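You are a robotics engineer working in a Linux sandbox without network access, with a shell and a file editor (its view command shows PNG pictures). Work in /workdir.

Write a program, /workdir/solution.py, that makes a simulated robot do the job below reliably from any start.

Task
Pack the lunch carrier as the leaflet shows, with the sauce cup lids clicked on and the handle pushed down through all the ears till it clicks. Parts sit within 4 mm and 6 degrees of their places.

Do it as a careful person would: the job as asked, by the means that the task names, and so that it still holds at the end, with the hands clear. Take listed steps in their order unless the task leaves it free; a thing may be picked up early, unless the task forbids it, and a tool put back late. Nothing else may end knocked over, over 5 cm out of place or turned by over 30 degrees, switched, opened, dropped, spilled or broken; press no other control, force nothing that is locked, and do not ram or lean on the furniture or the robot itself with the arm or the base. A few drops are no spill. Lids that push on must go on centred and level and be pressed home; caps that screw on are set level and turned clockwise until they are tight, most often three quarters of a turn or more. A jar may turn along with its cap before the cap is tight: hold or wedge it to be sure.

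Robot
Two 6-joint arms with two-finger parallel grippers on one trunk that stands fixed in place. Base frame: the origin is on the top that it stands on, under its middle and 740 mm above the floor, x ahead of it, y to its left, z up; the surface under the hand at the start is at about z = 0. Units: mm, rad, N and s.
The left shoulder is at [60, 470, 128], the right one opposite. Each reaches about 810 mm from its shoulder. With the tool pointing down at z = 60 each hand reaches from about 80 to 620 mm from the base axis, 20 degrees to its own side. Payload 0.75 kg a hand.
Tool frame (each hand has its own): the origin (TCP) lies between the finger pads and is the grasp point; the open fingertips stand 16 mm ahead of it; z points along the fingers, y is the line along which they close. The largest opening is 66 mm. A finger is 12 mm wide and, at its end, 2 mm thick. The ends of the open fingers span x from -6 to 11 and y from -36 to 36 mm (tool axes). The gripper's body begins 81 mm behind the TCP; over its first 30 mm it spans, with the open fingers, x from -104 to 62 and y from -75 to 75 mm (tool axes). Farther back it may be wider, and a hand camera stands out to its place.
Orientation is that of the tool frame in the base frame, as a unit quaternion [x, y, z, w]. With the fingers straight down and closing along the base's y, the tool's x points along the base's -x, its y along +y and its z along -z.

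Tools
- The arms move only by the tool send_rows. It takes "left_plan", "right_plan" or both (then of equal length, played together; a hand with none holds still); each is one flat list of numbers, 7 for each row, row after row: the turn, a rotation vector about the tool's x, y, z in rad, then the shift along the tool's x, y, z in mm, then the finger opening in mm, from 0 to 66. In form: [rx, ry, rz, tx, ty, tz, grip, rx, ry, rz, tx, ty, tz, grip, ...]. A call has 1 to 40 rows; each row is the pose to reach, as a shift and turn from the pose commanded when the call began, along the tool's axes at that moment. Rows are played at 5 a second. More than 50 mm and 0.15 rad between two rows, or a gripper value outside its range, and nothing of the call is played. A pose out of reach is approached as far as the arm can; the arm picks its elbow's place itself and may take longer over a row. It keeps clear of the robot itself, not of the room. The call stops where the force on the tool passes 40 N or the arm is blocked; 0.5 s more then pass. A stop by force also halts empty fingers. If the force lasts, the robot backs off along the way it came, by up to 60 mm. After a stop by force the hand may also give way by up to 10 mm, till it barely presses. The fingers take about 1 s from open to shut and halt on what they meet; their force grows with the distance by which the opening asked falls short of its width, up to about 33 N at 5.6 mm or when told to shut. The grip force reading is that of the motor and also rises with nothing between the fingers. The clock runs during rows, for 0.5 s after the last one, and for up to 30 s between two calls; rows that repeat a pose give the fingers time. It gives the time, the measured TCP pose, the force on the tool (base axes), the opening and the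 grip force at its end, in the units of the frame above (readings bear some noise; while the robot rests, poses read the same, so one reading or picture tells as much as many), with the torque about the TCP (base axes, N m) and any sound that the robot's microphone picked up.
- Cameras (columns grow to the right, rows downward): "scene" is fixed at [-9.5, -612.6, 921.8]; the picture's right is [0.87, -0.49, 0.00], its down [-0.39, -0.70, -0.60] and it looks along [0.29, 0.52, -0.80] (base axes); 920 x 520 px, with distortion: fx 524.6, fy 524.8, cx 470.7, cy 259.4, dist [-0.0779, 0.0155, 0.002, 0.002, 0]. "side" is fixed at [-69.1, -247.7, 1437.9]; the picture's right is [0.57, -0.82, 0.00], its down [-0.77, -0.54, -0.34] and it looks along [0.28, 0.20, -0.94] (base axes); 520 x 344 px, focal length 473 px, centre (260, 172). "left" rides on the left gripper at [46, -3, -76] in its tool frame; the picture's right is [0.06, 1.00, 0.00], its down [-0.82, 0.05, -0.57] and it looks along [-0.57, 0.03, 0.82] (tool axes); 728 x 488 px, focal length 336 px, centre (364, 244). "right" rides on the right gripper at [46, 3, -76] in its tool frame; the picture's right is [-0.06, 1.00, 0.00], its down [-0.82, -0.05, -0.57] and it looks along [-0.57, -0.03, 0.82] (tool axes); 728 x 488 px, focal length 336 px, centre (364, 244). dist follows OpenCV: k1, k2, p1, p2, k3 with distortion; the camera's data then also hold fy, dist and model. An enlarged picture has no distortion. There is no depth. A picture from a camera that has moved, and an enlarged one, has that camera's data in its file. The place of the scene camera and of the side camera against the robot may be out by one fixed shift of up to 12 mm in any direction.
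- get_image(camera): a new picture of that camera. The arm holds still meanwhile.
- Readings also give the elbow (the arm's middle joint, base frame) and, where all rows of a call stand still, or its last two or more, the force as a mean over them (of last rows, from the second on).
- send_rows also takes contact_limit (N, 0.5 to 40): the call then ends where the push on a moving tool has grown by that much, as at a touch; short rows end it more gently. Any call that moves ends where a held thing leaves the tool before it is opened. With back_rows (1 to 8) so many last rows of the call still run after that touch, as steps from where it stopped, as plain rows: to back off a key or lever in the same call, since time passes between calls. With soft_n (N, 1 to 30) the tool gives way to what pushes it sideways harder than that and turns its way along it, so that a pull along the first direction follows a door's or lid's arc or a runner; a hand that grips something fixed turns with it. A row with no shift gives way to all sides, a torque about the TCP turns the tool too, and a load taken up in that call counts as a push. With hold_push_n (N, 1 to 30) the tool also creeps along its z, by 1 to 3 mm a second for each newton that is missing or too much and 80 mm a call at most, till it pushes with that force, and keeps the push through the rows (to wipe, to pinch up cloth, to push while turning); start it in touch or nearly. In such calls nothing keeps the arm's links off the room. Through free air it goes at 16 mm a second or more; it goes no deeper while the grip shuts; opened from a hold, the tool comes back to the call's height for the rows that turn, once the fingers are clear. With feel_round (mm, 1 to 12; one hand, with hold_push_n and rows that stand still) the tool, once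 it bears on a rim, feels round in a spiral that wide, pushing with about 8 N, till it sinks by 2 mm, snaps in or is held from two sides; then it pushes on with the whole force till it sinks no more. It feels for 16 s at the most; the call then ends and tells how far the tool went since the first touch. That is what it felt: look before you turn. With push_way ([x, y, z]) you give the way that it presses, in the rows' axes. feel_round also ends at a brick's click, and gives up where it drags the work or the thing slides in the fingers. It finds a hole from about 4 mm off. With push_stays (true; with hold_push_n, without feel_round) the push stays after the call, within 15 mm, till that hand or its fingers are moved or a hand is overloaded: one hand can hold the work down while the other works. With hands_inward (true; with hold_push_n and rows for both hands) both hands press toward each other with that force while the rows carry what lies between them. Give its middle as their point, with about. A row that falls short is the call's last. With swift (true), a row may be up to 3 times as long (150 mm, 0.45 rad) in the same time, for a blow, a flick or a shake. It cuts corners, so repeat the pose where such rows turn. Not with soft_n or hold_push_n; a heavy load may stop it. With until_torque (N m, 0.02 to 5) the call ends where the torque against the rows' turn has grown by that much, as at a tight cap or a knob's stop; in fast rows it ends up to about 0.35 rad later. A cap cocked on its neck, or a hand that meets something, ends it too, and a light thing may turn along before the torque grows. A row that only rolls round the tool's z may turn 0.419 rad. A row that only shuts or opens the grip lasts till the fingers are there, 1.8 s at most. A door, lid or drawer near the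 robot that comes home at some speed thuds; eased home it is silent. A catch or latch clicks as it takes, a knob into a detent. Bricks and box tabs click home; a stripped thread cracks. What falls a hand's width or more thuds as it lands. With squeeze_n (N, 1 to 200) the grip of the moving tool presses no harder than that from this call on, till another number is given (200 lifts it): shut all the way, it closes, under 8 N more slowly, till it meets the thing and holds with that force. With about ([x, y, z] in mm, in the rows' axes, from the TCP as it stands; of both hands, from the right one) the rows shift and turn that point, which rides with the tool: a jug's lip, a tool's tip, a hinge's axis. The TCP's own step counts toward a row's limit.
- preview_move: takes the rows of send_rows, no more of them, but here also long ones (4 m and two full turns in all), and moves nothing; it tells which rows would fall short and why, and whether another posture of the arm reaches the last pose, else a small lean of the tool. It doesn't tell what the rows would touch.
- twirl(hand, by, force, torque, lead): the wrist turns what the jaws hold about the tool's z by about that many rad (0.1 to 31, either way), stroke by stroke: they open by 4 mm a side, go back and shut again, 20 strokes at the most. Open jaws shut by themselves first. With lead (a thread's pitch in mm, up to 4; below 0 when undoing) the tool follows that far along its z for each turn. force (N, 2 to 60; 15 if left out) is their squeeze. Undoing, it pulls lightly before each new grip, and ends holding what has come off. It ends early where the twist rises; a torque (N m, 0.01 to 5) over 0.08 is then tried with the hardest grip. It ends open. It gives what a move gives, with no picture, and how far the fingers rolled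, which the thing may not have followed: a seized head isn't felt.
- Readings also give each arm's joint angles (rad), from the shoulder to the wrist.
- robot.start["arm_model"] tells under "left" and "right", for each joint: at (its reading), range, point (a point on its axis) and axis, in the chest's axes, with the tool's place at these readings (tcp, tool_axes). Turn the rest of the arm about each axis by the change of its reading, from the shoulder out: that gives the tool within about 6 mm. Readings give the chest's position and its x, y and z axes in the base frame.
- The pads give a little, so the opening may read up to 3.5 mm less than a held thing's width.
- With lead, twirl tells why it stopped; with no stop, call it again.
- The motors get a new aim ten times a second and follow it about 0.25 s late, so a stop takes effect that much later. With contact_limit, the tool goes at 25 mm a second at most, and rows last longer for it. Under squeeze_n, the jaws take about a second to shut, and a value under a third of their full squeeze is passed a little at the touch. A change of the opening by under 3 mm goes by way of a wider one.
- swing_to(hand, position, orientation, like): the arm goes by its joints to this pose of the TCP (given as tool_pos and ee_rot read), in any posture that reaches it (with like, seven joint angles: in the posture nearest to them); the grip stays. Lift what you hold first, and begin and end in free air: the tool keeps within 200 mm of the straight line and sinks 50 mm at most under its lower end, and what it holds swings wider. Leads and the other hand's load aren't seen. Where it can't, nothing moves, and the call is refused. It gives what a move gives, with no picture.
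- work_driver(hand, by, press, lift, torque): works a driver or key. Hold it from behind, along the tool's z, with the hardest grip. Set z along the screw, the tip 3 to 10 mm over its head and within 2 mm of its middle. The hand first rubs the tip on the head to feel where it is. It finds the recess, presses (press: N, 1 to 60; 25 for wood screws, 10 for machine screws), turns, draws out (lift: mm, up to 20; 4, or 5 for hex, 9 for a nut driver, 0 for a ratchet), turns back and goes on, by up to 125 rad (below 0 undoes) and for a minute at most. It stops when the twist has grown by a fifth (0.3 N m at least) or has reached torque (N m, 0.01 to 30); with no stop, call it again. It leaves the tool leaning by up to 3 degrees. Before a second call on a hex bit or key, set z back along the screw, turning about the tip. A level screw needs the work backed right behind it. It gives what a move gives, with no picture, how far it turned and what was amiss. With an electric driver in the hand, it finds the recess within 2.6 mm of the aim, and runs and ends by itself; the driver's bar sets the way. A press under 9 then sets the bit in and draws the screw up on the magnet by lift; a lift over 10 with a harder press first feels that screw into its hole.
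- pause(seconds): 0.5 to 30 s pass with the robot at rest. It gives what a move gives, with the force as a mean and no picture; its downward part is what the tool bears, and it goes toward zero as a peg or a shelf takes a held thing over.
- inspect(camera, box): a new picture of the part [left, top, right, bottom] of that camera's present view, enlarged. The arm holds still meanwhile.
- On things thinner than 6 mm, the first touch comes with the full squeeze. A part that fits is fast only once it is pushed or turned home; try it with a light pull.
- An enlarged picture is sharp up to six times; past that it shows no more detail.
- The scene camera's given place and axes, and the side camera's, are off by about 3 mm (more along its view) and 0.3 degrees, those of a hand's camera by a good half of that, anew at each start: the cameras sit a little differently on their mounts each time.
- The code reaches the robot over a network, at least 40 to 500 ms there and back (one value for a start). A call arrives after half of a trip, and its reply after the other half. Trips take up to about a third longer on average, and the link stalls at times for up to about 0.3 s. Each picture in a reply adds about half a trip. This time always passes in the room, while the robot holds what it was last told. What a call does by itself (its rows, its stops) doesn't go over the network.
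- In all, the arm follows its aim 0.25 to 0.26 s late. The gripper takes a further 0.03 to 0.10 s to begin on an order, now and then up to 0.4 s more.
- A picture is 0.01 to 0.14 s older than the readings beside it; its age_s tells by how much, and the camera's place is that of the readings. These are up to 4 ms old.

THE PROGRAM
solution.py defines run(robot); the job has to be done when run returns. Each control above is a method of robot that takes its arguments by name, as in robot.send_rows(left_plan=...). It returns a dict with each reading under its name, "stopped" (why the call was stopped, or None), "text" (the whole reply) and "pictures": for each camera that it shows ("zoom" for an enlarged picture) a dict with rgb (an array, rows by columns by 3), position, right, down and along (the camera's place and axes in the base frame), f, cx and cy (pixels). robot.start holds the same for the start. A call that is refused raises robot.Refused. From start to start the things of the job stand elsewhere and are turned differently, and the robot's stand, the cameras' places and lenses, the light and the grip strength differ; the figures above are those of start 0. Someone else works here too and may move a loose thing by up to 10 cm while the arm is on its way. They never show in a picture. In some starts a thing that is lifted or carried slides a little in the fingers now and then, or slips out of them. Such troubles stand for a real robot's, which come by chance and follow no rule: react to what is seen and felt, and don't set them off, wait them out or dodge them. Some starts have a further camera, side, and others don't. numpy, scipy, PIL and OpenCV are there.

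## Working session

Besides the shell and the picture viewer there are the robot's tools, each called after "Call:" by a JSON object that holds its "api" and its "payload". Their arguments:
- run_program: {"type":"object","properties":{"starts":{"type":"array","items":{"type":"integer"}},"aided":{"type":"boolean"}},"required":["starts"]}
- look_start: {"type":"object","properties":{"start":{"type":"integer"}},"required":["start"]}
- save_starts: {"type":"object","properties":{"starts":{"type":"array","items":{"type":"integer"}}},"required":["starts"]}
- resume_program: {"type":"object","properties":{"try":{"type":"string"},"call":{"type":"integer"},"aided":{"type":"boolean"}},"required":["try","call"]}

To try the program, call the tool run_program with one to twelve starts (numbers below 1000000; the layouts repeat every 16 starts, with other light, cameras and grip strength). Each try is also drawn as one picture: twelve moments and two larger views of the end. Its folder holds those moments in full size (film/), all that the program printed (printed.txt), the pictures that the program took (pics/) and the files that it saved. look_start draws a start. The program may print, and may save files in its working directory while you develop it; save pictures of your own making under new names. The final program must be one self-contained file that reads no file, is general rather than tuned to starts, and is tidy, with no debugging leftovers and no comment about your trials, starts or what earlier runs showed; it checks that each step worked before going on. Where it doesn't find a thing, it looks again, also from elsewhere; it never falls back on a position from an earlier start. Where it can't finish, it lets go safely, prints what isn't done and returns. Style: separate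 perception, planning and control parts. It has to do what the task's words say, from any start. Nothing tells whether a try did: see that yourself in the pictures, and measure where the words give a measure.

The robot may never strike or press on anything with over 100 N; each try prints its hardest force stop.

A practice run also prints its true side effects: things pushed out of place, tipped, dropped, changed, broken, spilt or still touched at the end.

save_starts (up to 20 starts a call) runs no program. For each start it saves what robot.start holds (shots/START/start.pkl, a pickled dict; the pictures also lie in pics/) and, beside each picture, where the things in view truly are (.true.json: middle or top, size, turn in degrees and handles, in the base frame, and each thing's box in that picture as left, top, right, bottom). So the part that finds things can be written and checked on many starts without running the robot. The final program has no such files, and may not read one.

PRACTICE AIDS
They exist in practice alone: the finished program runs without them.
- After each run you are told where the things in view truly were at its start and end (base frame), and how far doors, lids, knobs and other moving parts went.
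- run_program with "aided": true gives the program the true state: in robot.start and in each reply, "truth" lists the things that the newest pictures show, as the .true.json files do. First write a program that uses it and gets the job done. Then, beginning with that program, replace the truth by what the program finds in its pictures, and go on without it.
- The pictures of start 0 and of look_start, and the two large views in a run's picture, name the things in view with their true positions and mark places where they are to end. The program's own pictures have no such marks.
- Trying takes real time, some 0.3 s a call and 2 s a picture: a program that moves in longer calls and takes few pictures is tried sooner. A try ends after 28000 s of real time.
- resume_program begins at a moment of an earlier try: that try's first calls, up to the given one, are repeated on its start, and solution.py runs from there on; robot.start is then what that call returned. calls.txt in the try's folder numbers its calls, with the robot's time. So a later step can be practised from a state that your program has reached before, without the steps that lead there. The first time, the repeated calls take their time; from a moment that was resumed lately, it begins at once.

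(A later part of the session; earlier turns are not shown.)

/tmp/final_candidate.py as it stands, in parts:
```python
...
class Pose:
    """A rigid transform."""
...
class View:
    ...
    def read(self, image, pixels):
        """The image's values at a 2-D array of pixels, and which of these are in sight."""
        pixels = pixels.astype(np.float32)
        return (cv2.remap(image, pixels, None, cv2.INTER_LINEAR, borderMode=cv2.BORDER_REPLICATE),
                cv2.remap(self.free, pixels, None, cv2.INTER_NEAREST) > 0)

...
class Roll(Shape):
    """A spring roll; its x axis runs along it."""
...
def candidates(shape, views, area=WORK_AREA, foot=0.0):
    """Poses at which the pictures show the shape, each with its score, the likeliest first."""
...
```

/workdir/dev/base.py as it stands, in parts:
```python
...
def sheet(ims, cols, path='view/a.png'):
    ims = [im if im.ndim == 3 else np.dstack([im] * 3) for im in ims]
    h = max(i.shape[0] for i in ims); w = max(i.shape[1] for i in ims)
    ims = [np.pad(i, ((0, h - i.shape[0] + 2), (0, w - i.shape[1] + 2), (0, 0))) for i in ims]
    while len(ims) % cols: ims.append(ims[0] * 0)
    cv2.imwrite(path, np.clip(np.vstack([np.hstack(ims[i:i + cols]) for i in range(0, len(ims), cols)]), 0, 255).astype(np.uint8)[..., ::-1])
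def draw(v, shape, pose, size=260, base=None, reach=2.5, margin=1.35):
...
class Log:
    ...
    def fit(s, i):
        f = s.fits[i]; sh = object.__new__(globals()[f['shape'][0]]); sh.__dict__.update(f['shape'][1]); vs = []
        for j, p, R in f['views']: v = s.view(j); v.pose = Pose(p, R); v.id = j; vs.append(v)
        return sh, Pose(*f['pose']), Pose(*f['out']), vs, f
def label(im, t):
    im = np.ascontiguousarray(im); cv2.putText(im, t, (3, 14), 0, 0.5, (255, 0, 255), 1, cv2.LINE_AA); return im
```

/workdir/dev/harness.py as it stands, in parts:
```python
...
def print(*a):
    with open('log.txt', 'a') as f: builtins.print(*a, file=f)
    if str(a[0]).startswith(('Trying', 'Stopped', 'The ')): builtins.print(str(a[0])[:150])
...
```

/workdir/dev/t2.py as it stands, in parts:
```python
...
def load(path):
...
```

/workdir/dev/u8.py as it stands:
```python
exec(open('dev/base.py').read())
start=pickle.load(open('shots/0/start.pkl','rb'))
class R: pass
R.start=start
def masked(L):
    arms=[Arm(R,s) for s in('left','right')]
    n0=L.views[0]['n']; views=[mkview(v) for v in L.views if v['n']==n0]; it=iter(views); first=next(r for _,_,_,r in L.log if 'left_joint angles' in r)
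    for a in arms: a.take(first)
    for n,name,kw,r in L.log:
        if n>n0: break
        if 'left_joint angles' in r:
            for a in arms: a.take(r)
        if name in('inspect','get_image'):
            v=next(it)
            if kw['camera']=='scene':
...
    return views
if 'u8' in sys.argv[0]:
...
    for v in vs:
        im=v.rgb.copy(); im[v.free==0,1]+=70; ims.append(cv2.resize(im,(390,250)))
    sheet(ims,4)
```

Call:
{"api": "run_program", "payload": {"starts": [52,53,55], "aided": true}}

```text
start 52: the program ran to its end; ended at 1347 s after 834 calls; force stops 0; side effects: none; picture: runs/029_start52/film.png
truly, at the start (base frame, mm): teal tin middle [243.0, -42.0, 26.0], turned -76.0 degrees; cream tin middle [219.0, 134.0, 26.0], turned 91.0 degrees; yellow tin middle [426.0, 83.0, 26.0], turned 68.0 degrees; tin lid middle [485.0, -368.0, 17.0], turned -55.0 degrees; sauce cup middle [328.0, 353.0, 16.0], turned 160.0 degrees; spring roll middle [283.0, -377.0, 13.0], turned 29.0 degrees; sauce cup middle [358.0, 279.0, 16.0], turned 91.0 degrees; spring roll middle [303.0, -227.0, 17.0], turned 109.0 degrees; sauce cup lid middle [487.0, 298.0, 6.0], turned -100.0 degrees; sauce cup lid middle [173.0, 264.0, 6.0], turned -145.0 degrees; carrier handle middle [426.0, -125.0, 107.0], turned -113.0 degrees; square dish middle [266.0, -257.0, 4.0], turned -87.0 degrees; leaflet middle [652.0, 253.0, 133.0], turned -87.0 degrees
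truly, at the end (base frame, mm): teal tin middle [214.0, -43.0, 26.0], turned 163.0 degrees; cream tin middle [214.0, -43.0, 72.0], turned 162.0 degrees; yellow tin middle [426.0, 83.0, 26.0], turned 68.0 degrees; tin lid middle [485.0, -368.0, 17.0], turned -55.0 degrees; sauce cup middle [205.0, -70.0, 23.0], turned 78.0 degrees; spring roll middle [283.0, -377.0, 13.0], turned 29.0 degrees; sauce cup middle [221.0, -16.0, 23.0], turned 29.0 degrees; spring roll middle [287.0, -203.0, 21.0], turned 125.0 degrees; sauce cup lid middle [221.0, -16.0, 36.0], turned -72.0 degrees; sauce cup lid middle [205.0, -70.0, 36.0], turned 168.0 degrees; carrier handle middle [426.0, -125.0, 107.0], turned -113.0 degrees; square dish middle [266.0, -257.0, 4.0], turned -87.0 degrees; handle holder middle [429.0, -126.0, 25.0], turned -113.0 degrees
Trying again: stopped in row 12 (right hand): the held thing left the tool; the commanded pose is now the measured one
Trying again: not to be seen: spring roll
Trying again: the spring roll is not to be seen
Trying again: not to be seen: spring roll
Trying again: not to be seen: spring roll
Trying again: the spring roll is not to be seen
Trying again: not to be seen: spring roll
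Trying again: the spring roll is not to be seen
Trying again: the spring roll is not to be seen
Trying again: not to be seen: spring roll
Trying again: not to be seen: spring roll
Trying again: the spring roll is not to be seen
Trying again: not to be seen: spring roll
Trying again: the spring roll is not to be seen
Stopped: the spring roll is not to be seen. Not done: spring roll, spring roll, yellow tin, tin lid, carrier handle.
sur 1 2 3 4 5 6 7 rec sur rec sur 7 rec sur rec sur rec sur 7 rec sur rec sur 7 rec sur 7 rec sur rec sur rec sur 7 rec sur rec sur 7 rec sur 7 | calls 834 real 1395

start 53: the program ran to its end; ended at 1069 s after 555 calls; force stops 0; side effects: none; picture: runs/029_start53/film.png
truly, at the start (base frame, mm): teal tin middle [286.0, -76.0, 26.0], turned -85.0 degrees; cream tin middle [167.0, 138.0, 26.0], turned -5.0 degrees; yellow tin middle [353.0, 93.0, 26.0], turned 84.0 degrees; tin lid middle [486.0, -393.0, 17.0], turned 139.0 degrees; sauce cup middle [353.0, 382.0, 16.0], turned -116.0 degrees; spring roll middle [89.0, -227.0, 13.0], turned -120.0 degrees; sauce cup middle [332.0, 238.0, 16.0], turned -103.0 degrees; spring roll middle [125.0, -53.0, 13.0], turned 35.0 degrees; sauce cup lid middle [434.0, 260.0, 6.0], turned -53.0 degrees; sauce cup lid middle [86.0, 321.0, 6.0], turned -21.0 degrees; carrier handle middle [475.0, -169.0, 107.0], turned -79.0 degrees; square dish middle [257.0, -245.0, 4.0], turned -90.0 degrees; handle holder middle [477.0, -168.0, 25.0], turned -79.0 degrees; leaflet middle [625.0, 190.0, 133.0], turned -93.0 degrees
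truly, at the end (base frame, mm): teal tin middle [245.0, -7.0, 26.0], turned -21.0 degrees; cream tin middle [245.0, -7.0, 72.0], turned -20.0 degrees; yellow tin middle [246.0, -7.0, 118.0], turned 160.0 degrees; tin lid middle [246.0, -7.0, 155.0], turned -169.0 degrees; sauce cup middle [255.0, 18.0, 23.0], turned -75.0 degrees; spring roll middle [236.0, -30.0, 66.0], turned -22.0 degrees; sauce cup middle [234.0, -33.0, 23.0], turned -154.0 degrees; spring roll middle [254.0, 16.0, 66.0], turned 158.0 degrees; sauce cup lid middle [234.0, -33.0, 36.0], turned -119.0 degrees; sauce cup lid middle [255.0, 18.0, 36.0], turned -57.0 degrees; carrier handle middle [245.0, -7.0, 117.0], turned -20.0 degrees; square dish middle [257.0, -245.0, 4.0], turned -90.0 degrees; handle holder middle [476.0, -168.0, 25.0], turned -79.0 degrees
Trying again: stopped in row 11 (left hand): the held thing left the tool; the commanded pose is now the measured one
Trying again: a pose is out of reach
Trying again: stopped in row 11 (right hand): the held thing left the tool; the commanded pose is now the measured one
sur 1 2 3 rec sur 3 3 4 5 rec 5 6 7 7 8 9 10 rec sur 10 11 | calls 555 real 1075

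start 55: the program ran to its end; ended at 816 s after 485 calls; force stops 0; side effects: none; picture: runs/029_start55/film.png
truly, at the start (base frame, mm): teal tin middle [181.0, -75.0, 26.0], turned -28.0 degrees; cream tin middle [163.0, 140.0, 26.0], turned -172.0 degrees; yellow tin middle [379.0, 122.0, 26.0], turned -89.0 degrees; tin lid middle [536.0, -386.0, 17.0], turned 61.0 degrees; sauce cup middle [316.0, 261.0, 16.0], turned -121.0 degrees; spring roll middle [82.0, -263.0, 13.0], turned -4.0 degrees; sauce cup middle [479.0, 290.0, 16.0], turned 86.0 degrees; spring roll middle [277.0, -279.0, 17.0], turned -41.0 degrees; sauce cup lid middle [400.0, 293.0, 6.0], turned -108.0 degrees; sauce cup lid middle [202.0, 343.0, 6.0], turned -83.0 degrees; carrier handle middle [425.0, -159.0, 107.0], turned -88.0 degrees; square dish middle [278.0, -259.0, 4.0], turned -82.0 degrees; leaflet middle [660.0, 143.0, 133.0], turned -92.0 degrees
truly, at the end (base frame, mm): teal tin middle [226.0, -14.0, 26.0], turned -19.0 degrees; cream tin middle [225.0, -14.0, 72.0], turned 161.0 degrees; yellow tin middle [226.0, -13.0, 118.0], turned -19.0 degrees; tin lid middle [226.0, -11.0, 155.0], turned 116.0 degrees; sauce cup middle [234.0, 12.0, 23.0], turned 146.0 degrees; spring roll middle [232.0, 11.0, 66.0], turned -20.0 degrees; sauce cup middle [216.0, -42.0, 23.0], turned 11.0 degrees; spring roll middle [217.0, -35.0, 66.0], turned -19.0 degrees; sauce cup lid middle [234.0, 12.0, 36.0], turned 159.0 degrees; sauce cup lid middle [216.0, -42.0, 36.0], turned -151.0 degrees; carrier handle middle [226.0, -14.0, 117.0], turned -18.0 degrees; square dish middle [278.0, -259.0, 4.0], turned -82.0 degrees; handle holder middle [427.0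, -159.0, 25.0], turned -88.0 degrees
Trying again: not to be seen: spring roll
Trying again: stopped in row 11 (left hand): the held thing left the tool; the commanded pose is now the measured one
sur rec sur 1 2 3 4 5 6 7 8 9 rec sur 9 10 11 | calls 485 real 862
```

```bash
cd /workdir && grep -n "STEP\|TROUBLE" runs/029_start52/log.txt | sed -n 7,40p | cut -c1-190; awk '/STEP 7 spring/{c++} c==2' runs/029_start52/log.txt | head -24 | cut -c1-170; python3 - <<'E'
import pickle
d=pickle.load(open('/workdir/runs/029_start52/log.pkl','rb'))
last=None
for n,nm,k,r in d['log']:
    t=[(x['centre'],x['yaw'],x.get('tilt'),x.get('size')) for x in r.get('truth') or [] if x['name']=='spring roll' and x['centre'][1]>-300]
    if t and t!=last: print(n,nm,t); last=t
print([x for x in r.get('truth') or [] if x['name']=='square dish'])
E
```

```text
151:STEP 6 cream tin after call 189 t=342 cpu 23
174:STEP 7 spring roll after call 219 t=394 cpu 24
185:   TROUBLE ('stopped in row 12 (right hand): the held thing left the tool; the commanded pose is now the measured one',) ['put_in', 'bring', 'carry', 'travel', 'follow', 'play']
189:STEP recover after call 234 t=423 cpu 24
194:STEP survey after call 236 t=427 cpu 24
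198:   TROUBLE ('not to be seen: spring roll',) ['run', 'work', 'work', 'advance', 'advance', 'survey']
202:STEP recover after call 277 t=492 cpu 29
208:STEP survey after call 281 t=495 cpu 30
211:STEP 7 spring roll after call 315 t=546 cpu 34
213:   TROUBLE ('the spring roll is not to be seen',) ['advance', 'advance', 'pack', 'take_hold', 'approach', 'find']
217:STEP recover after call 321 t=560 cpu 34
220:STEP survey after call 321 t=560 cpu 34
224:   TROUBLE ('not to be seen: spring roll',) ['run', 'work', 'work', 'advance', 'advance', 'survey']
228:STEP recover after call 362 t=621 cpu 39
234:STEP survey after call 366 t=625 cpu 39
238:   TROUBLE ('not to be seen: spring roll',) ['run', 'work', 'work', 'advance', 'advance', 'survey']
242:STEP recover after call 407 t=689 cpu 44
248:STEP survey after call 411 t=693 cpu 44
251:STEP 7 spring roll after call 445 t=743 cpu 49
253:   TROUBLE ('the spring roll is not to be seen',) ['advance', 'advance', 'pack', 'take_hold', 'approach', 'find']
257:STEP recover after call 451 t=757 cpu 49
260:STEP survey after call 451 t=757 cpu 49
264:   TROUBLE ('not to be seen: spring roll',) ['run', 'work', 'work', 'advance', 'advance', 'survey']
268:STEP recover after call 492 t=819 cpu 53
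274:STEP survey after call 496 t=822 cpu 54
277:STEP 7 spring roll after call 530 t=873 cpu 58
279:   TROUBLE ('the spring roll is not to be seen',) ['advance', 'advance', 'pack', 'take_hold', 'approach', 'find']
283:STEP recover after call 536 t=889 cpu 58
286:STEP survey after call 536 t=889 cpu 58
289:STEP 7 spring roll after call 570 t=937 cpu 63
291:   TROUBLE ('the spring roll is not to be seen',) ['advance', 'advance', 'pack', 'take_hold', 'approach', 'find']
295:STEP recover after call 576 t=950 cpu 63
298:STEP survey after call 576 t=950 cpu 63
302:   TROUBLE ('not to be seen: spring roll',) ['run', 'work', 'work', 'advance', 'advance', 'survey']
STEP 7 spring roll after call 315 t=546 cpu 34
   fit120 RollOnEdge v1 share 0.37 moved [1.2 0.1 0. ] [ 0.  -0.   2.8] -> [ 268.3 -190.7    4. ]
   TROUBLE ('the spring roll is not to be seen',) ['advance', 'advance', 'pack', 'take_hold', 'approach', 'find']
Trying again: the spring roll is not to be seen
  TRUE teal tin [ 0.  0. 26.] yaw 1 tilt 0; cream tin [ 0.  0. 72.] yaw 0 tilt 0; sauce cup [ 0.2 28.5 23. ] yaw -84 tilt 0; sauce cup [  1.7 -27.8  23. ] yaw 47 tilt 0; 
  SEEN teal tin [-0.3  0.7  0. ] yaw 0.2; cream tin [ 0.   0.  46.3] yaw 0.0; sauce cup lid [-1.6 28.5 30. ] yaw -89.7; sauce cup lid [ -0.5 -27.5  30. ] yaw -89.7; sauce
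STEP recover after call 321 t=560 cpu 34
  TRUE teal tin [ 0.  0. 26.] yaw 1 tilt 0; cream tin [ 0.  0. 72.] yaw 0 tilt 0; sauce cup [ 0.2 28.5 23. ] yaw -84 tilt 0; sauce cup [  1.7 -27.8  23. ] yaw 47 tilt 0; 
  SEEN teal tin [-0.3  0.7  0. ] yaw 0.2; cream tin [ 0.   0.  46.3] yaw 0.0; sauce cup lid [-1.6 28.5 30. ] yaw -89.7; sauce cup lid [ -0.5 -27.5  30. ] yaw -89.7; sauce
STEP survey after call 321 t=560 cpu 34
   fit129 PackedRoll v2 share 0.00 moved [0. 0. 0.] [0. 0. 0.] -> [202.4 -10.   53.3]
   fit130 Tin v2 share 0.96 moved [-0.6 -0.1 -0.4] [-0.2  0.1 -0.1] -> [194.3 -32.9  45.9]
   fit131 Tin v2 share 0.88 moved [-0.4  0.1 -0. ] [-0.   0.  -0.1] -> [194.4 -32.7  46.3]
   TROUBLE ('not to be seen: spring roll',) ['run', 'work', 'work', 'advance', 'advance', 'survey']
Trying again: not to be seen: spring roll
  TRUE teal tin [ 0.  0. 26.] yaw 1 tilt 0; cream tin [ 0.  0. 72.] yaw 0 tilt 0; sauce cup [ 0.2 28.5 23. ] yaw -84 tilt 0; sauce cup [  1.7 -27.8  23. ] yaw 47 tilt 0; 
  SEEN teal tin [-0.3  0.7  0. ] yaw 0.2; cream tin [ 0.   0.  46.3] yaw 0.0; sauce cup lid [-1.6 28.5 30. ] yaw -89.7; sauce cup lid [ -0.5 -27.5  30. ] yaw -89.7; sauce
STEP recover after call 362 t=621 cpu 39
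   fit132 PackedRoll v2 share 0.00 moved [0. 0. 0.] [0. 0. 0.] -> [202.  -10.   53.3]
   fit133 Tin v2 share 0.93 moved [-0.3 -0.2 -0.3] [-0.2  0.1 -0.1] -> [194.2 -33.   46. ]
   fit134 Tin v2 share 0.87 moved [-0.1 -0.  -0. ] [-0.   0.  -0.1] -> [194.3 -32.8  46.3]
  TRUE teal tin [ 0.  0. 26.] yaw 1 tilt 0; cream tin [ 0.  0. 72.] yaw 0 tilt 0; sauce cup [ 0.2 28.5 23. ] yaw -84 tilt 0; sauce cup [  1.7 -27.8  23. ] yaw 47 tilt 0; 
  SEEN teal tin [-0.3  0.7  0. ] yaw 0.2; cream tin [ 0.   0.  46.3] yaw 0.0; sauce cup lid [-1.6 28.5 30. ] yaw -89.7; sauce cup lid [ -0.5 -27.5  30. ] yaw -89.7; sauce
STEP survey after call 366 t=625 cpu 39
1 inspect [([303.0, -227.0, 17.0], 109.0, 1, [76.0, 30.0, 25.0])]
232 send_rows [([303.0, -227.0, 17.0], 110.0, 1, [76.0, 30.0, 25.0])]
233 send_rows [([304.0, -228.0, 71.0], 109.0, 1, [76.0, 30.0, 25.0])]
234 send_rows [([287.0, -203.0, 21.0], 125.0, 39, [76.0, 30.0, 25.0])]
[{'name': 'square dish', 'centre': [266.0, -257.0, 4.0], 'size': [130.0, 130.0, 8.0], 'yaw': -87.0, 'tilt': 0, 'foot_top_z': [0.0, 8.0]}]
```

```bash
cd /workdir && grep -n -B12 -A8 "TROUBLE ('a pose" runs/029_start53/log.txt | cut -c1-330; cat dev/base.py | head -40; cat dev/fv.py
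```

```text
160-   fit88 Tin v2 share 0.82 moved [-0.1 -0.1  0. ] [ 0.   0.  -0.1] -> [246.1   0.2  -0. ]
161-   fit89 PackedCup v2 share 1.00 moved [ 0. -0.  0.] [-0.  0.  0.] -> [256.8  26.2   7. ]
162-   fit90 CupLid v2 share 0.97 moved [ 0.1 -0.1  0. ] [ 0.  0. -0.] -> [235.4 -26.   30. ]
163-  TRUE teal tin [ 0.  0. 26.] yaw 0 tilt 0; sauce cup [ 0.6 29.1 23. ] yaw -55 tilt 0; sauce cup [ -0.  -27.9  23. ] yaw 47 tilt 0; sauce cup lid [ -0.  -27.9  36. ] yaw 82 tilt 0
164-  SEEN teal tin [ 0.  0. -0.] yaw 0.0; sauce cup lid [ 0.5 28.3 30. ] yaw 89.8; sauce cup [ 0.5 28.3  7. ] yaw 89.8; sauce cup [ -0.6 -28.1   7. ] yaw 89.8
165-STEP 5 sauce cup lid after call 234 t=463 cpu 31
166-   fit91 CupLid v1 share 1.00 moved [ 0.1  0.8 -0. ] [0. 0. 0.] -> [ 88.2 327.5  -0. ]
167-   go #238 miss [-0.6  0.2  1.4]
168-   fit92 CupLid v1 share 1.00 moved [-0.4  0.2 -0. ] [0. 0. 0.] -> [ 87.8 327.7  -0. ]
169-   fit93 CupLid v2 share 1.00 moved [ 0.2 -0.1 -0. ] [0. 0. 0.] -> [ 87.9 327.6  -0. ]
170-   grip #241 left width 65.6 force 0.0
171-   #242 left hand out of reach, approached as far as the arm can: row 3 (row 3: the arm would meet the robot's body; short by 6.0 mm and 0.0 rad)
172:   TROUBLE ('a pose is out of reach',) ['take_hold', 'settle', 'g', 'go', 'follow', 'play']
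173-Trying again: a pose is out of reach
174-  TRUE teal tin [ 0.  0. 26.] yaw 0 tilt 0; sauce cup [ 0.6 29.1 23. ] yaw -55 tilt 0; sauce cup [ -0.  -27.9  23. ] yaw 47 tilt 0; sauce cup lid [ -0.  -27.9  36. ] yaw 82 tilt 0
175-  SEEN teal tin [ 0.  0. -0.] yaw 0.0; sauce cup lid [ 0.5 28.3 30. ] yaw 89.8; sauce cup [ 0.5 28.3  7. ] yaw 89.8; sauce cup [ -0.6 -28.1   7. ] yaw 89.8
176-STEP recover after call 242 t=477 cpu 31
177-   grip #243 left width 65.6 force 0.0
178-   go #244 miss [ 0.1  1.2 -1.1]
179-  TRUE teal tin [ 0.  0. 26.] yaw 0 tilt 0; sauce cup [ 0.6 29.1 23. ] yaw -55 tilt 0; sauce cup [ -0.  -27.9  23. ] yaw 47 tilt 0; sauce cup lid [ -0.  -27.9  36. ] yaw 82 tilt 0
180-  SEEN teal tin [ 0.  0. -0.] yaw 0.0; sauce cup lid [ 0.5 28.3 30. ] yaw 89.8; sauce cup [ 0.5 28.3  7. ] yaw 89.8; sauce cup [ -0.6 -28.1   7. ] yaw 89.8
import sys, time, glob, pickle; sys.path.insert(0, 'dev')
exec(''.join(open(f).read() for f in sorted(glob.glob('src/*.py'))))
np.set_printoptions(suppress=True, linewidth=200, precision=2)
def mkview(d):
    rgb = d['rgb'] if d['rgb'].ndim == 3 else cv2.imdecode(d['rgb'], 1)
    v = View(dict(rgb=rgb, f=d['f'][0], fy=d['f'][1], cx=d['c'][0] + .5, cy=d['c'][1] + .5, position=d['p'], right=d['R'][:, 0], down=d['R'][:, 1], along=d['R'][:, 2]))
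    v.free = d['free'] if d['free'].shape == rgb.shape[:2] else cv2.imdecode(d['free'], 0); v.wood = d['wood']; return v
def loadsv(n):
    vs, tr = pickle.load(open('dev/sv_%s.pkl' % n, 'rb')); return [mkview(d) for d in vs], tr
def sheet(ims, cols, path='view/a.png'):
    ims = [im if im.ndim == 3 else np.dstack([im] * 3) for im in ims]
    h = max(i.shape[0] for i in ims); w = max(i.shape[1] for i in ims)
    ims = [np.pad(i, ((0, h - i.shape[0] + 2), (0, w - i.shape[1] + 2), (0, 0))) for i in ims]
    while len(ims) % cols: ims.append(ims[0] * 0)
    cv2.imwrite(path, np.clip(np.vstack([np.hstack(ims[i:i + cols]) for i in range(0, len(ims), cols)]), 0, 255).astype(np.uint8)[..., ::-1])
def draw(v, shape, pose, size=260, base=None, reach=2.5, margin=1.35):
    c = pose @ (0, 0, shape.height / 2); px = v.project(c); r = margin * max(shape.radius, shape.height / 2) * v.focal[0] / max((v.pose.inv @ c)[2], 20)
    if (v.pose.inv @ c)[2] < 20 or (px < -r / 3).any() or (px > v.size + r / 3).any(): return None
    r = min(r, 400)
    k = size / 2 / r; M = np.array([[k, 0, size / 2 - k * px[0]], [0, k, size / 2 - k * px[1]]])
    src = v.rgb if base is None else np.dstack([np.clip(tone(v, base) * 200, 0, 255).astype(np.uint8)] * 3)
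    im = cv2.warpAffine(src, M, (size, size), flags=cv2.INTER_CUBIC)
    if hasattr(shape, 'outline'):
        for e in shape.outline(pose.inv @ v.pose.p):
            if not len(e.points): continue
            w = pose @ e.points; w = w + e.swell * unit(np.cross(w - v.pose.p, e.tangents @ pose.R.T))
            for q in v.project(w): cv2.circle(im, tuple(int(a) for a in np.clip((M[:, :2] @ q + M[:, 2]) * 16, -1e6, 1e6)), 10, (0, 255, 0), -1, cv2.LINE_AA, 4)
    return im
class Log:
    def __init__(s, run):
        s.__dict__ = pickle.load(open(glob.glob('runs/%s*' % run.replace('_', '_start') if '_' not in run else 'runs/' + run.replace('_', '_start'))[0] + '/log.pkl', 'rb'))
    def view(s, i): return mkview(s.views[i])
    def fit(s, i):
        f = s.fits[i]; sh = object.__new__(globals()[f['shape'][0]]); sh.__dict__.update(f['shape'][1]); vs = []
        for j, p, R in f['views']: v = s.view(j); v.pose = Pose(p, R); v.id = j; vs.append(v)
        return sh, Pose(*f['pose']), Pose(*f['out']), vs, f
def label(im, t):
    im = np.ascontiguousarray(im); cv2.putText(im, t, (3, 14), 0, 0.5, (255, 0, 255), 1, cv2.LINE_AA); return im
exec(open('dev/base.py').read())
ims = []; size = int(sys.argv[1])
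for a in sys.argv[2:]:
    if '_' in a: L = Log(a); continue
    sh, p0, p1, vs, f = L.fit(int(a))
    for v in vs:
        im = draw(v, sh, p1, size, margin=1.3 if sh.radius > 50 else 2.2)
        if im is not None: ims.append(label(im, 'fit%s v%d %.2f' % (a, v.id, f['share'])))
sheet(ims, max(1, 1600 // size))
```

```bash
cd /workdir && cat > dev/r1.py <<'E'
exec(open('dev/base.py').read())
L = Log('029_52'); ims = []
for i, f in enumerate(L.fits):
    if f['shape'][0] in ('Roll', 'RollOnEdge') and f['out'][0][1] > -300:
        print(i, f['n'], f['shape'][0], len(f['views']), round(f['share'], 2), f['out'][0], round(np.degrees(Pose(*f['out']).yaw)))
for i in [i for i, f in enumerate(L.fits) if f['shape'][0] in ('Roll', 'RollOnEdge') and len(f['views']) == 1][:5]:
    sh, p0, p1, vs, f = L.fit(i)
    for b in (None, 'crust'): ims.append(label(draw(vs[0], sh, p1, 310, base=b, margin=2.0), 'fit%d %.2f' % (i, f['share'])))
ims = ims[::2] + ims[1::2]
sh, p0, p1, vs, f = L.fit(119)
ims += [im for im in (draw(v, sh, p1, 310, margin=2.0) for v in vs) if im is not None][:10]
sheet(ims, 5)
E
python3 dev/r1.py | head -50
```

```text
18 33 Roll 16 0.52 [ 284.4  -215.97    0.06] 110
19 33 Roll 16 0.73 [ 283.65 -216.      4.  ] 110
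34 53 Roll 2 0.33 [ 280.37 -212.22    4.  ] 106
95 225 Roll 1 0.96 [ 283.35 -215.17    4.  ] 109
96 228 Roll 1 1.0 [ 283.52 -216.04    4.  ] 109
97 228 Roll 2 0.94 [ 283.49 -215.8     4.  ] 109
102 270 Roll 16 0.3 [ 270.35 -197.45    0.02] 122
103 270 Roll 16 0.35 [ 267.45 -193.82    4.  ] 123
104 270 RollOnEdge 16 0.44 [ 265.56 -190.99    0.03] 125
105 270 RollOnEdge 16 0.44 [ 266.12 -191.75    4.  ] 126
116 315 Roll 16 0.3 [ 270.91 -197.77    0.01] 122
117 315 Roll 16 0.35 [ 266.66 -192.29    4.  ] 123
118 315 RollOnEdge 16 0.41 [ 267.33 -190.5     0.03] 123
119 315 RollOnEdge 16 0.48 [ 267.08 -190.76    4.  ] 123
120 321 RollOnEdge 1 0.37 [ 268.27 -190.65    4.  ] 126
125 355 Roll 16 0.3 [ 268.35 -194.35    0.03] 123
126 355 Roll 16 0.32 [ 266.42 -192.28    4.  ] 123
127 355 RollOnEdge 16 0.31 [ 268.12 -191.21    0.06] 122
128 355 RollOnEdge 16 0.41 [ 266.63 -191.54    4.  ] 125
139 400 Roll 16 0.28 [ 270.38 -199.88    0.02] 125
140 400 Roll 16 0.31 [ 267.91 -195.44    4.  ] 124
141 400 RollOnEdge 16 0.42 [ 265.36 -191.17    0.03] 126
142 400 RollOnEdge 16 0.45 [ 266.28 -191.53    4.  ] 125
153 445 Roll 16 0.23 [ 266.39 -190.63    0.05] 121
154 445 Roll 16 0.37 [ 265.64 -190.82    4.  ] 123
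155 445 RollOnEdge 16 0.37 [ 266.85 -189.67    0.07] 123
156 445 RollOnEdge 16 0.52 [ 266.95 -190.89    4.  ] 124
157 451 RollOnEdge 1 0.4 [ 268.13 -190.51    4.  ] 126
162 485 Roll 16 0.28 [ 269.34 -195.7     0.03] 123
163 485 Roll 16 0.33 [ 266.62 -192.53    4.  ] 123
164 485 RollOnEdge 16 0.31 [ 268.46 -191.21    0.07] 121
165 485 RollOnEdge 16 0.43 [ 267.01 -191.32    4.  ] 123
176 530 Roll 16 0.28 [ 267.76 -197.45    0.03] 126
177 530 Roll 16 0.35 [ 266.58 -194.07    4.  ] 126
178 530 RollOnEdge 16 0.35 [ 266.07 -191.31    0.06] 126
179 530 RollOnEdge 16 0.47 [ 267.41 -190.97    4.  ] 125
180 536 RollOnEdge 1 0.4 [ 268.45 -190.38    4.  ] 126
185 570 Roll 16 0.24 [ 266.22 -189.45    0.04] 122
186 570 Roll 16 0.33 [ 265.84 -190.51    4.  ] 124
187 570 Roll 16 0.18 [ 289.19 -225.57    0.01] 124
188 570 Roll 16 0.17 [ 290.01 -229.08    4.  ] 122
189 570 RollOnEdge 16 0.35 [ 266.95 -189.6     0.06] 123
190 570 RollOnEdge 16 0.46 [ 266.87 -190.72    4.  ] 123
191 576 RollOnEdge 1 0.37 [ 268.42 -190.43    4.  ] 126
196 610 Roll 16 0.29 [ 268.27 -193.77    0.04] 123
197 610 Roll 16 0.33 [ 266.82 -192.18    4.  ] 123
198 610 RollOnEdge 16 0.31 [ 268.34 -191.15    0.07] 122
199 610 RollOnEdge 16 0.41 [ 266.9  -191.65    4.  ] 124
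210 655 Roll 16 0.27 [ 270.49 -200.18    0.02] 125
211 655 Roll 16 0.32 [ 267.96 -195.49    4.  ] 123
```

View /workdir/view/a.png

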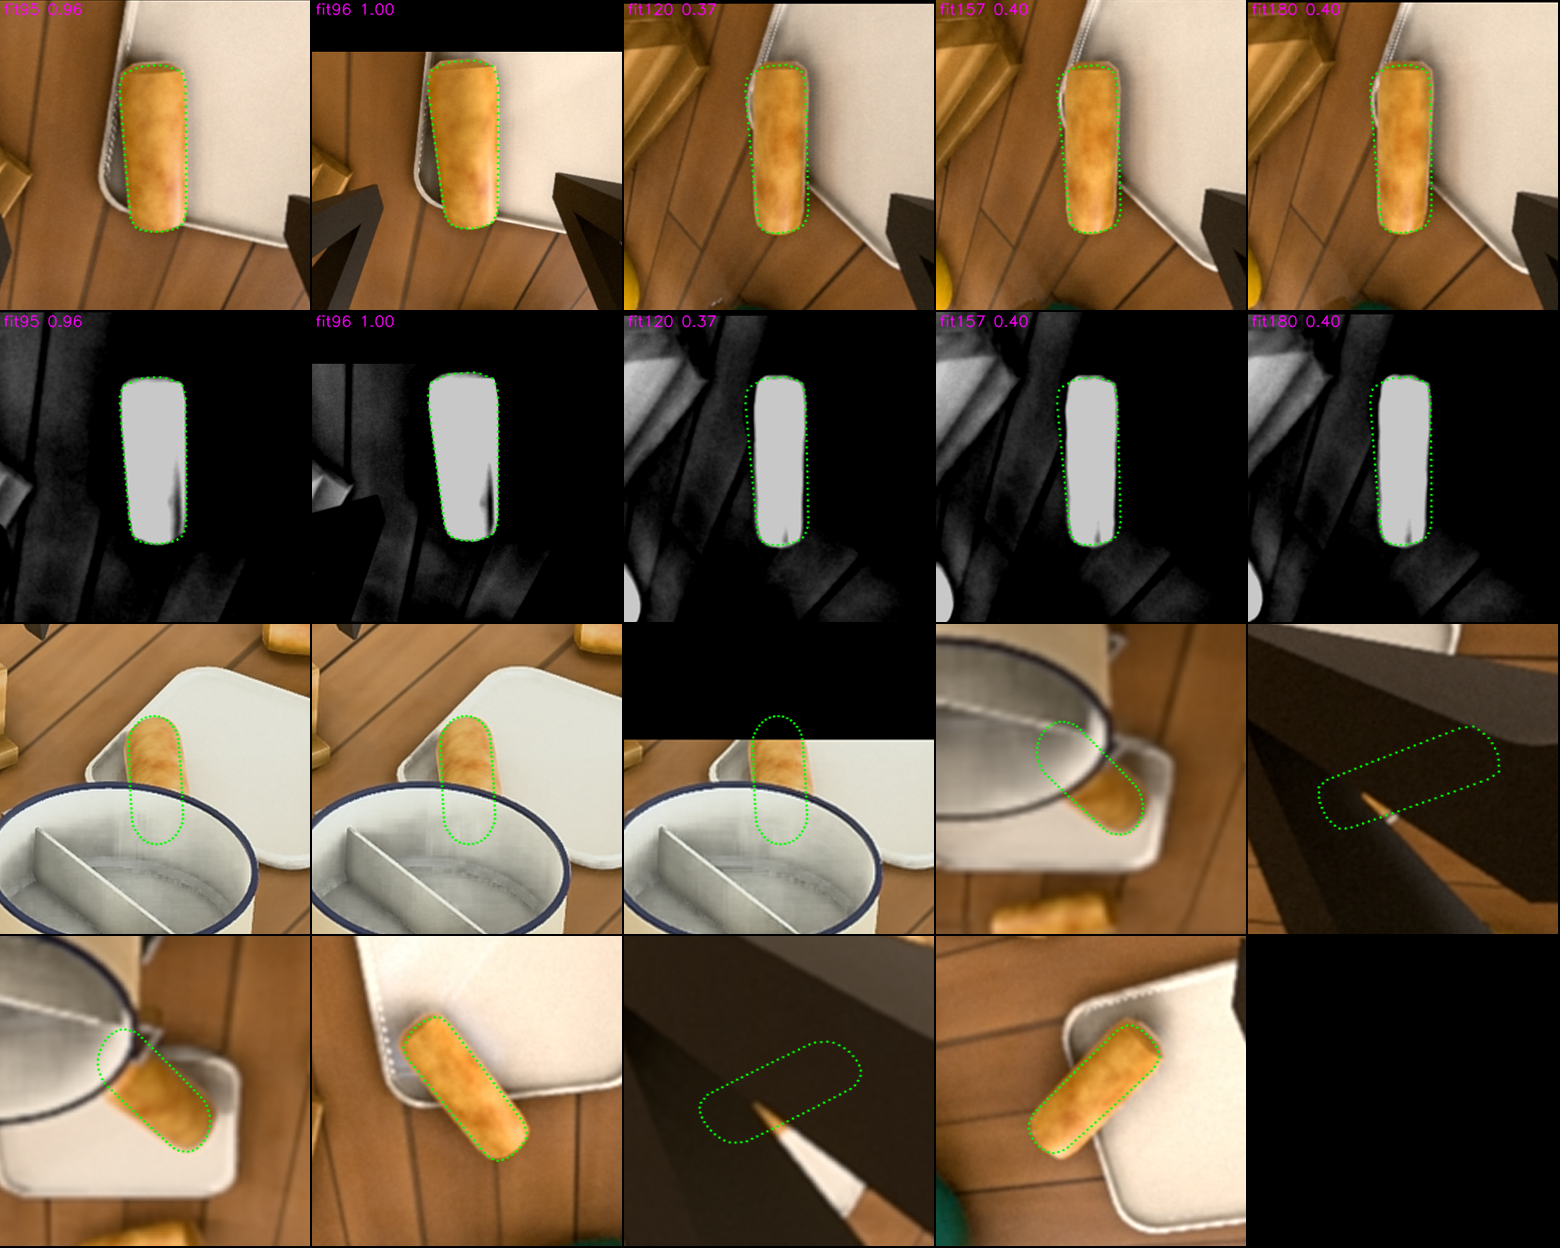

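```bash
cd /workdir && cat dev/slips.py; python3 dev/slips.py 2>&1 | cut -c1-190 | tail -50; cat dev/margins.py
```

```text
exec(open('dev/base.py').read())
for run in sys.argv[1:]:
  for d in sorted(glob.glob('runs/%s*' % run)):
    try: L = pickle.load(open(d + '/log.pkl', 'rb'))['log']
    except Exception: continue
    for i,(n, name, kw, r) in enumerate(L):
        if 'left the tool' in r['text'] and r.get('truth'):
            s='left' if 'left hand' in r['text'] else 'right'
            j=i-1
            while 'time' not in L[j][3]: j-=1
            b=L[j][3]; t=min(b['truth'],key=lambda t:np.linalg.norm(np.subtract(t['centre'],b[s+'_tool_pos'])))
            k=min(i+30,len(L)-1)
            c=[u for m in range(i+2,k) for u in (L[m][3].get('truth') or []) if u['name']==t['name']]
            if not c: continue
            u=min(c,key=lambda u:np.linalg.norm(np.subtract(u['centre'],r[s+'_tool_pos'])[:2]))
            print(d[5:],n,t['name'],r['stopped'][11:17],'of',len(kw[s+'_plan'])//7,'dz %.0f'%(r[s+'_tool_pos'][2]-b[s+'_tool_pos'][2]),'w',b[s+'_width'],r[s+'_width'],'moved',np.subtract(u['centre'],t['centre']),'tilt',t['tilt'],u['tilt'],[l for l in r['text'].split('\n') if 'heard' in l])
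exec(open('dev/u8.py').read())
import os
_c=candidates; LASTC=[]
def candidates(*a,**k):
    r=_c(*a,**k); LASTC[:]=r; return r
for d in sorted(sum([glob.glob('runs/%s*'%a) for a in sys.argv[1:]],[])):
    run=d[5:].replace('_start','_'); L=Log(run)
    if not L.views or L.views[0]['n']>40: continue
    views=masked(L)
    sc=Scene(); out=[]
    for part in sc.parts:
        part.shape.least=0.15
        sh=sc.search(part,views)
        if not sh: out.append('MISS '+part.name); continue
        s=min(LASTC,key=lambda c:gap(c[1],part.pose))[0]
        n={Tin:3,Cup:2,CupLid:2,Roll:2}.get(type(part.shape),1)
        out.append('%s %d/%d'%(type(part.shape).__name__[:4],100*s,100*sh)+('(%d)'%(100*LASTC[n][0]) if len(LASTC)>n and LASTC[n][0]>.22 else ''))
    print(run,' '.join(out))
```

```bash
cd /workdir && cat > dev/r2.py <<'E'
exec(open('dev/base.py').read())
L = Log('029_55'); ims = []
for i, f in enumerate(L.fits):
    if f['shape'][0] in ('Roll', 'RollOnEdge') and len(f['views']) > 8:
        print(i, f['n'], f['shape'][0], len(f['views']), round(f['share'], 2), f['out'][0], round(np.degrees(Pose(*f['out']).yaw)))
        last = i
print([(round(float(s),2), p.p) for s, p in candidates(Roll(), L.fit(0)[3])])
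E
python3 dev/r2.py; ls -t dev/x*.py | head -3; cat $(ls -t dev/x*.py | head -1)
```

```text
18 33 Roll 16 0.88 [  77.72 -262.55    0.05] -5
19 33 Roll 16 0.91 [  77.79 -262.46    0.  ] -5
20 33 Roll 16 0.33 [ 274.19 -279.3     0.03] 137
21 33 Roll 16 0.32 [ 272.78 -277.94    4.  ] 136
31 67 Roll 16 0.87 [  77.71 -262.67    0.  ] -4
32 67 Roll 16 0.43 [ 275.6  -278.25    0.05] 138
33 67 Roll 16 0.61 [ 273.52 -280.28    4.  ] 136
[(0.82, array([  80., -264.,    0.])), (0.55, array([ 274., -280.,    0.]))]
dev/x.py
dev/x2b.py
dev/x2a.py
# fixture: knock things over first, then let the job find and right them
_adv2 = Job.advance
FIX = [(1, UpturnedCup(), 0.0), (2, UpturnedCup(), 2.0), (6, RollOnEdge(), 0.0)]
def adv2(job):
    if job.table and not job.scene.missing() and not job.troubled and not getattr(job, 'fixed', 0):
        job.fixed = 1
        for k, shape, turn in FIX:
            part = job.scene.in_order[k]; normal = part.shape
            fake = copy.copy(shape); fake.fit = normal.fit; fake.__dict__ = dict(fake.__dict__)
            print('FIXTURE', part.name, SPY.n)
            part.upset = fake
            job.take_hold(part); part.arm.go(part.arm.pose.backed(30))
            part.pose = part.pose.turned(turn)
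            job.free_hand(part.arm)
        for f in FITS: f['shape'][1].pop('outline', None)
        for k, _, _ in FIX: job.scene.in_order[k].pose = None
    _adv2(job)
Job.advance = adv2
_pack = Job.pack
def pack(job, part):
    ups = [p for p in job.scene.in_order if p.upset]
    if not ups: raise Enough
    print('UPSET', [(p.name, type(p.upset).__name__, P(p.pose)) for p in ups]); _pack(job, ups[0])
    job.approach(ups[0].arm, ups[0])
Job.pack = pack
```

```bash
cd /workdir && python3 dev/slips.py 01 02 2>&1 | sed 's/ row.*moved/ moved/' | cut -c1-110; cat dev/u8.py; cat > dev/r2.py <<'E'
exec(open('dev/base.py').read())
L = Log('029_55')
sh, p0, p1, vs, f = L.fit(21); p1 = L.fit(33)[2]
ims = []
for b in (None, 'crust'):
    ims += [im for im in (draw(v, sh, p1, 190, base=b, margin=2.0) for v in vs) if im is not None]
sheet(ims, len(ims) // 2)
E
python3 dev/r2.py
```

```text
015_start10 262 spring roll moved [1. 1. 0.] tilt 0 0 []
015_start10 278 spring roll moved [ 0. -2.  0.] tilt 0 0 []
015_start13 243 spring roll moved [1. 0. 0.] tilt 1 1 []
015_start5 123 sauce cup moved [-2.  1.  0.] tilt 0 0 []
015_start7 278 spring roll moved [0. 0. 0.] tilt 0 0 []
015_start9 281 spring roll moved [0. 3. 0.] tilt 43 42 []
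016_start16 227 spring roll moved [ 42. -10.   0.] tilt 0 180 []
019_start16 279 spring roll moved [-43.  28. -23.] tilt 173 180 []
020_start17 196 cream tin moved [1. 0. 0.] tilt 0 0 []
020_start17 303 spring roll moved [ 4. -3.  0.] tilt 1 0 []
020_start17 348 spring roll moved [  0.  -2. -57.] tilt 0 0 []
020_start19 76 sauce cup moved [ 8. 40.  0.] tilt 0 0 []
020_start19 153 sauce cup moved [ 56.  -9. -49.] tilt 0 87 []
020_start24 281 yellow tin moved [3. 1. 0.] tilt 0 0 []
020_start27 312 tin lid moved [0. 0. 0.] tilt 0 0 []
020_start28 107 sauce cup moved [ 1. -4.  0.] tilt 0 0 []
020_start28 272 spring roll moved [-28.   4.   2.] tilt 0 90 []
024_start28 48 teal tin moved [0. 0. 0.] tilt 0 0 []
024_start35 281 spring roll moved [1. 2. 0.] tilt 0 0 []
024_start38 300 spring roll moved [0. 1. 0.] tilt 0 0 []
025_start43 113 sauce cup moved [-1. -1. -7.] tilt 1 0 []
025_start44 243 spring roll moved [31. 54.  2.] tilt 0 90 []
029_start52 234 spring roll moved [-17.  25. -50.] tilt 1 39 []
029_start53 106 sauce cup moved [-19.  29.   6.] tilt 0 87 []
029_start53 441 tin lid moved [ 0. -1.  0.] tilt 0 0 []
029_start55 328 yellow tin moved [1. 2. 0.] tilt 0 0 []
exec(open('dev/base.py').read())
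start=pickle.load(open('shots/0/start.pkl','rb'))
class R: pass
R.start=start
def masked(L):
    arms=[Arm(R,s) for s in('left','right')]
    n0=L.views[0]['n']; views=[mkview(v) for v in L.views if v['n']==n0]; it=iter(views); first=next(r for _,_,_,r in L.log if 'left_joint angles' in r)
    for a in arms: a.take(first)
    for n,name,kw,r in L.log:
        if n>n0: break
        if 'left_joint angles' in r:
            for a in arms: a.take(r)
        if name in('inspect','get_image'):
            v=next(it)
            if kw['camera']=='scene':
                for b in (rod(*MAST),*arms[0].limbs,*arms[1].limbs): v.hide(b)
    return views
if 'u8' in sys.argv[0]:
    vs=sum([masked(Log(a))[:4] for a in sys.argv[1:]],[]); ims=[]
    for v in vs:
        im=v.rgb.copy(); im[v.free==0,1]+=70; ims.append(cv2.resize(im,(390,250)))
    sheet(ims,4)
```

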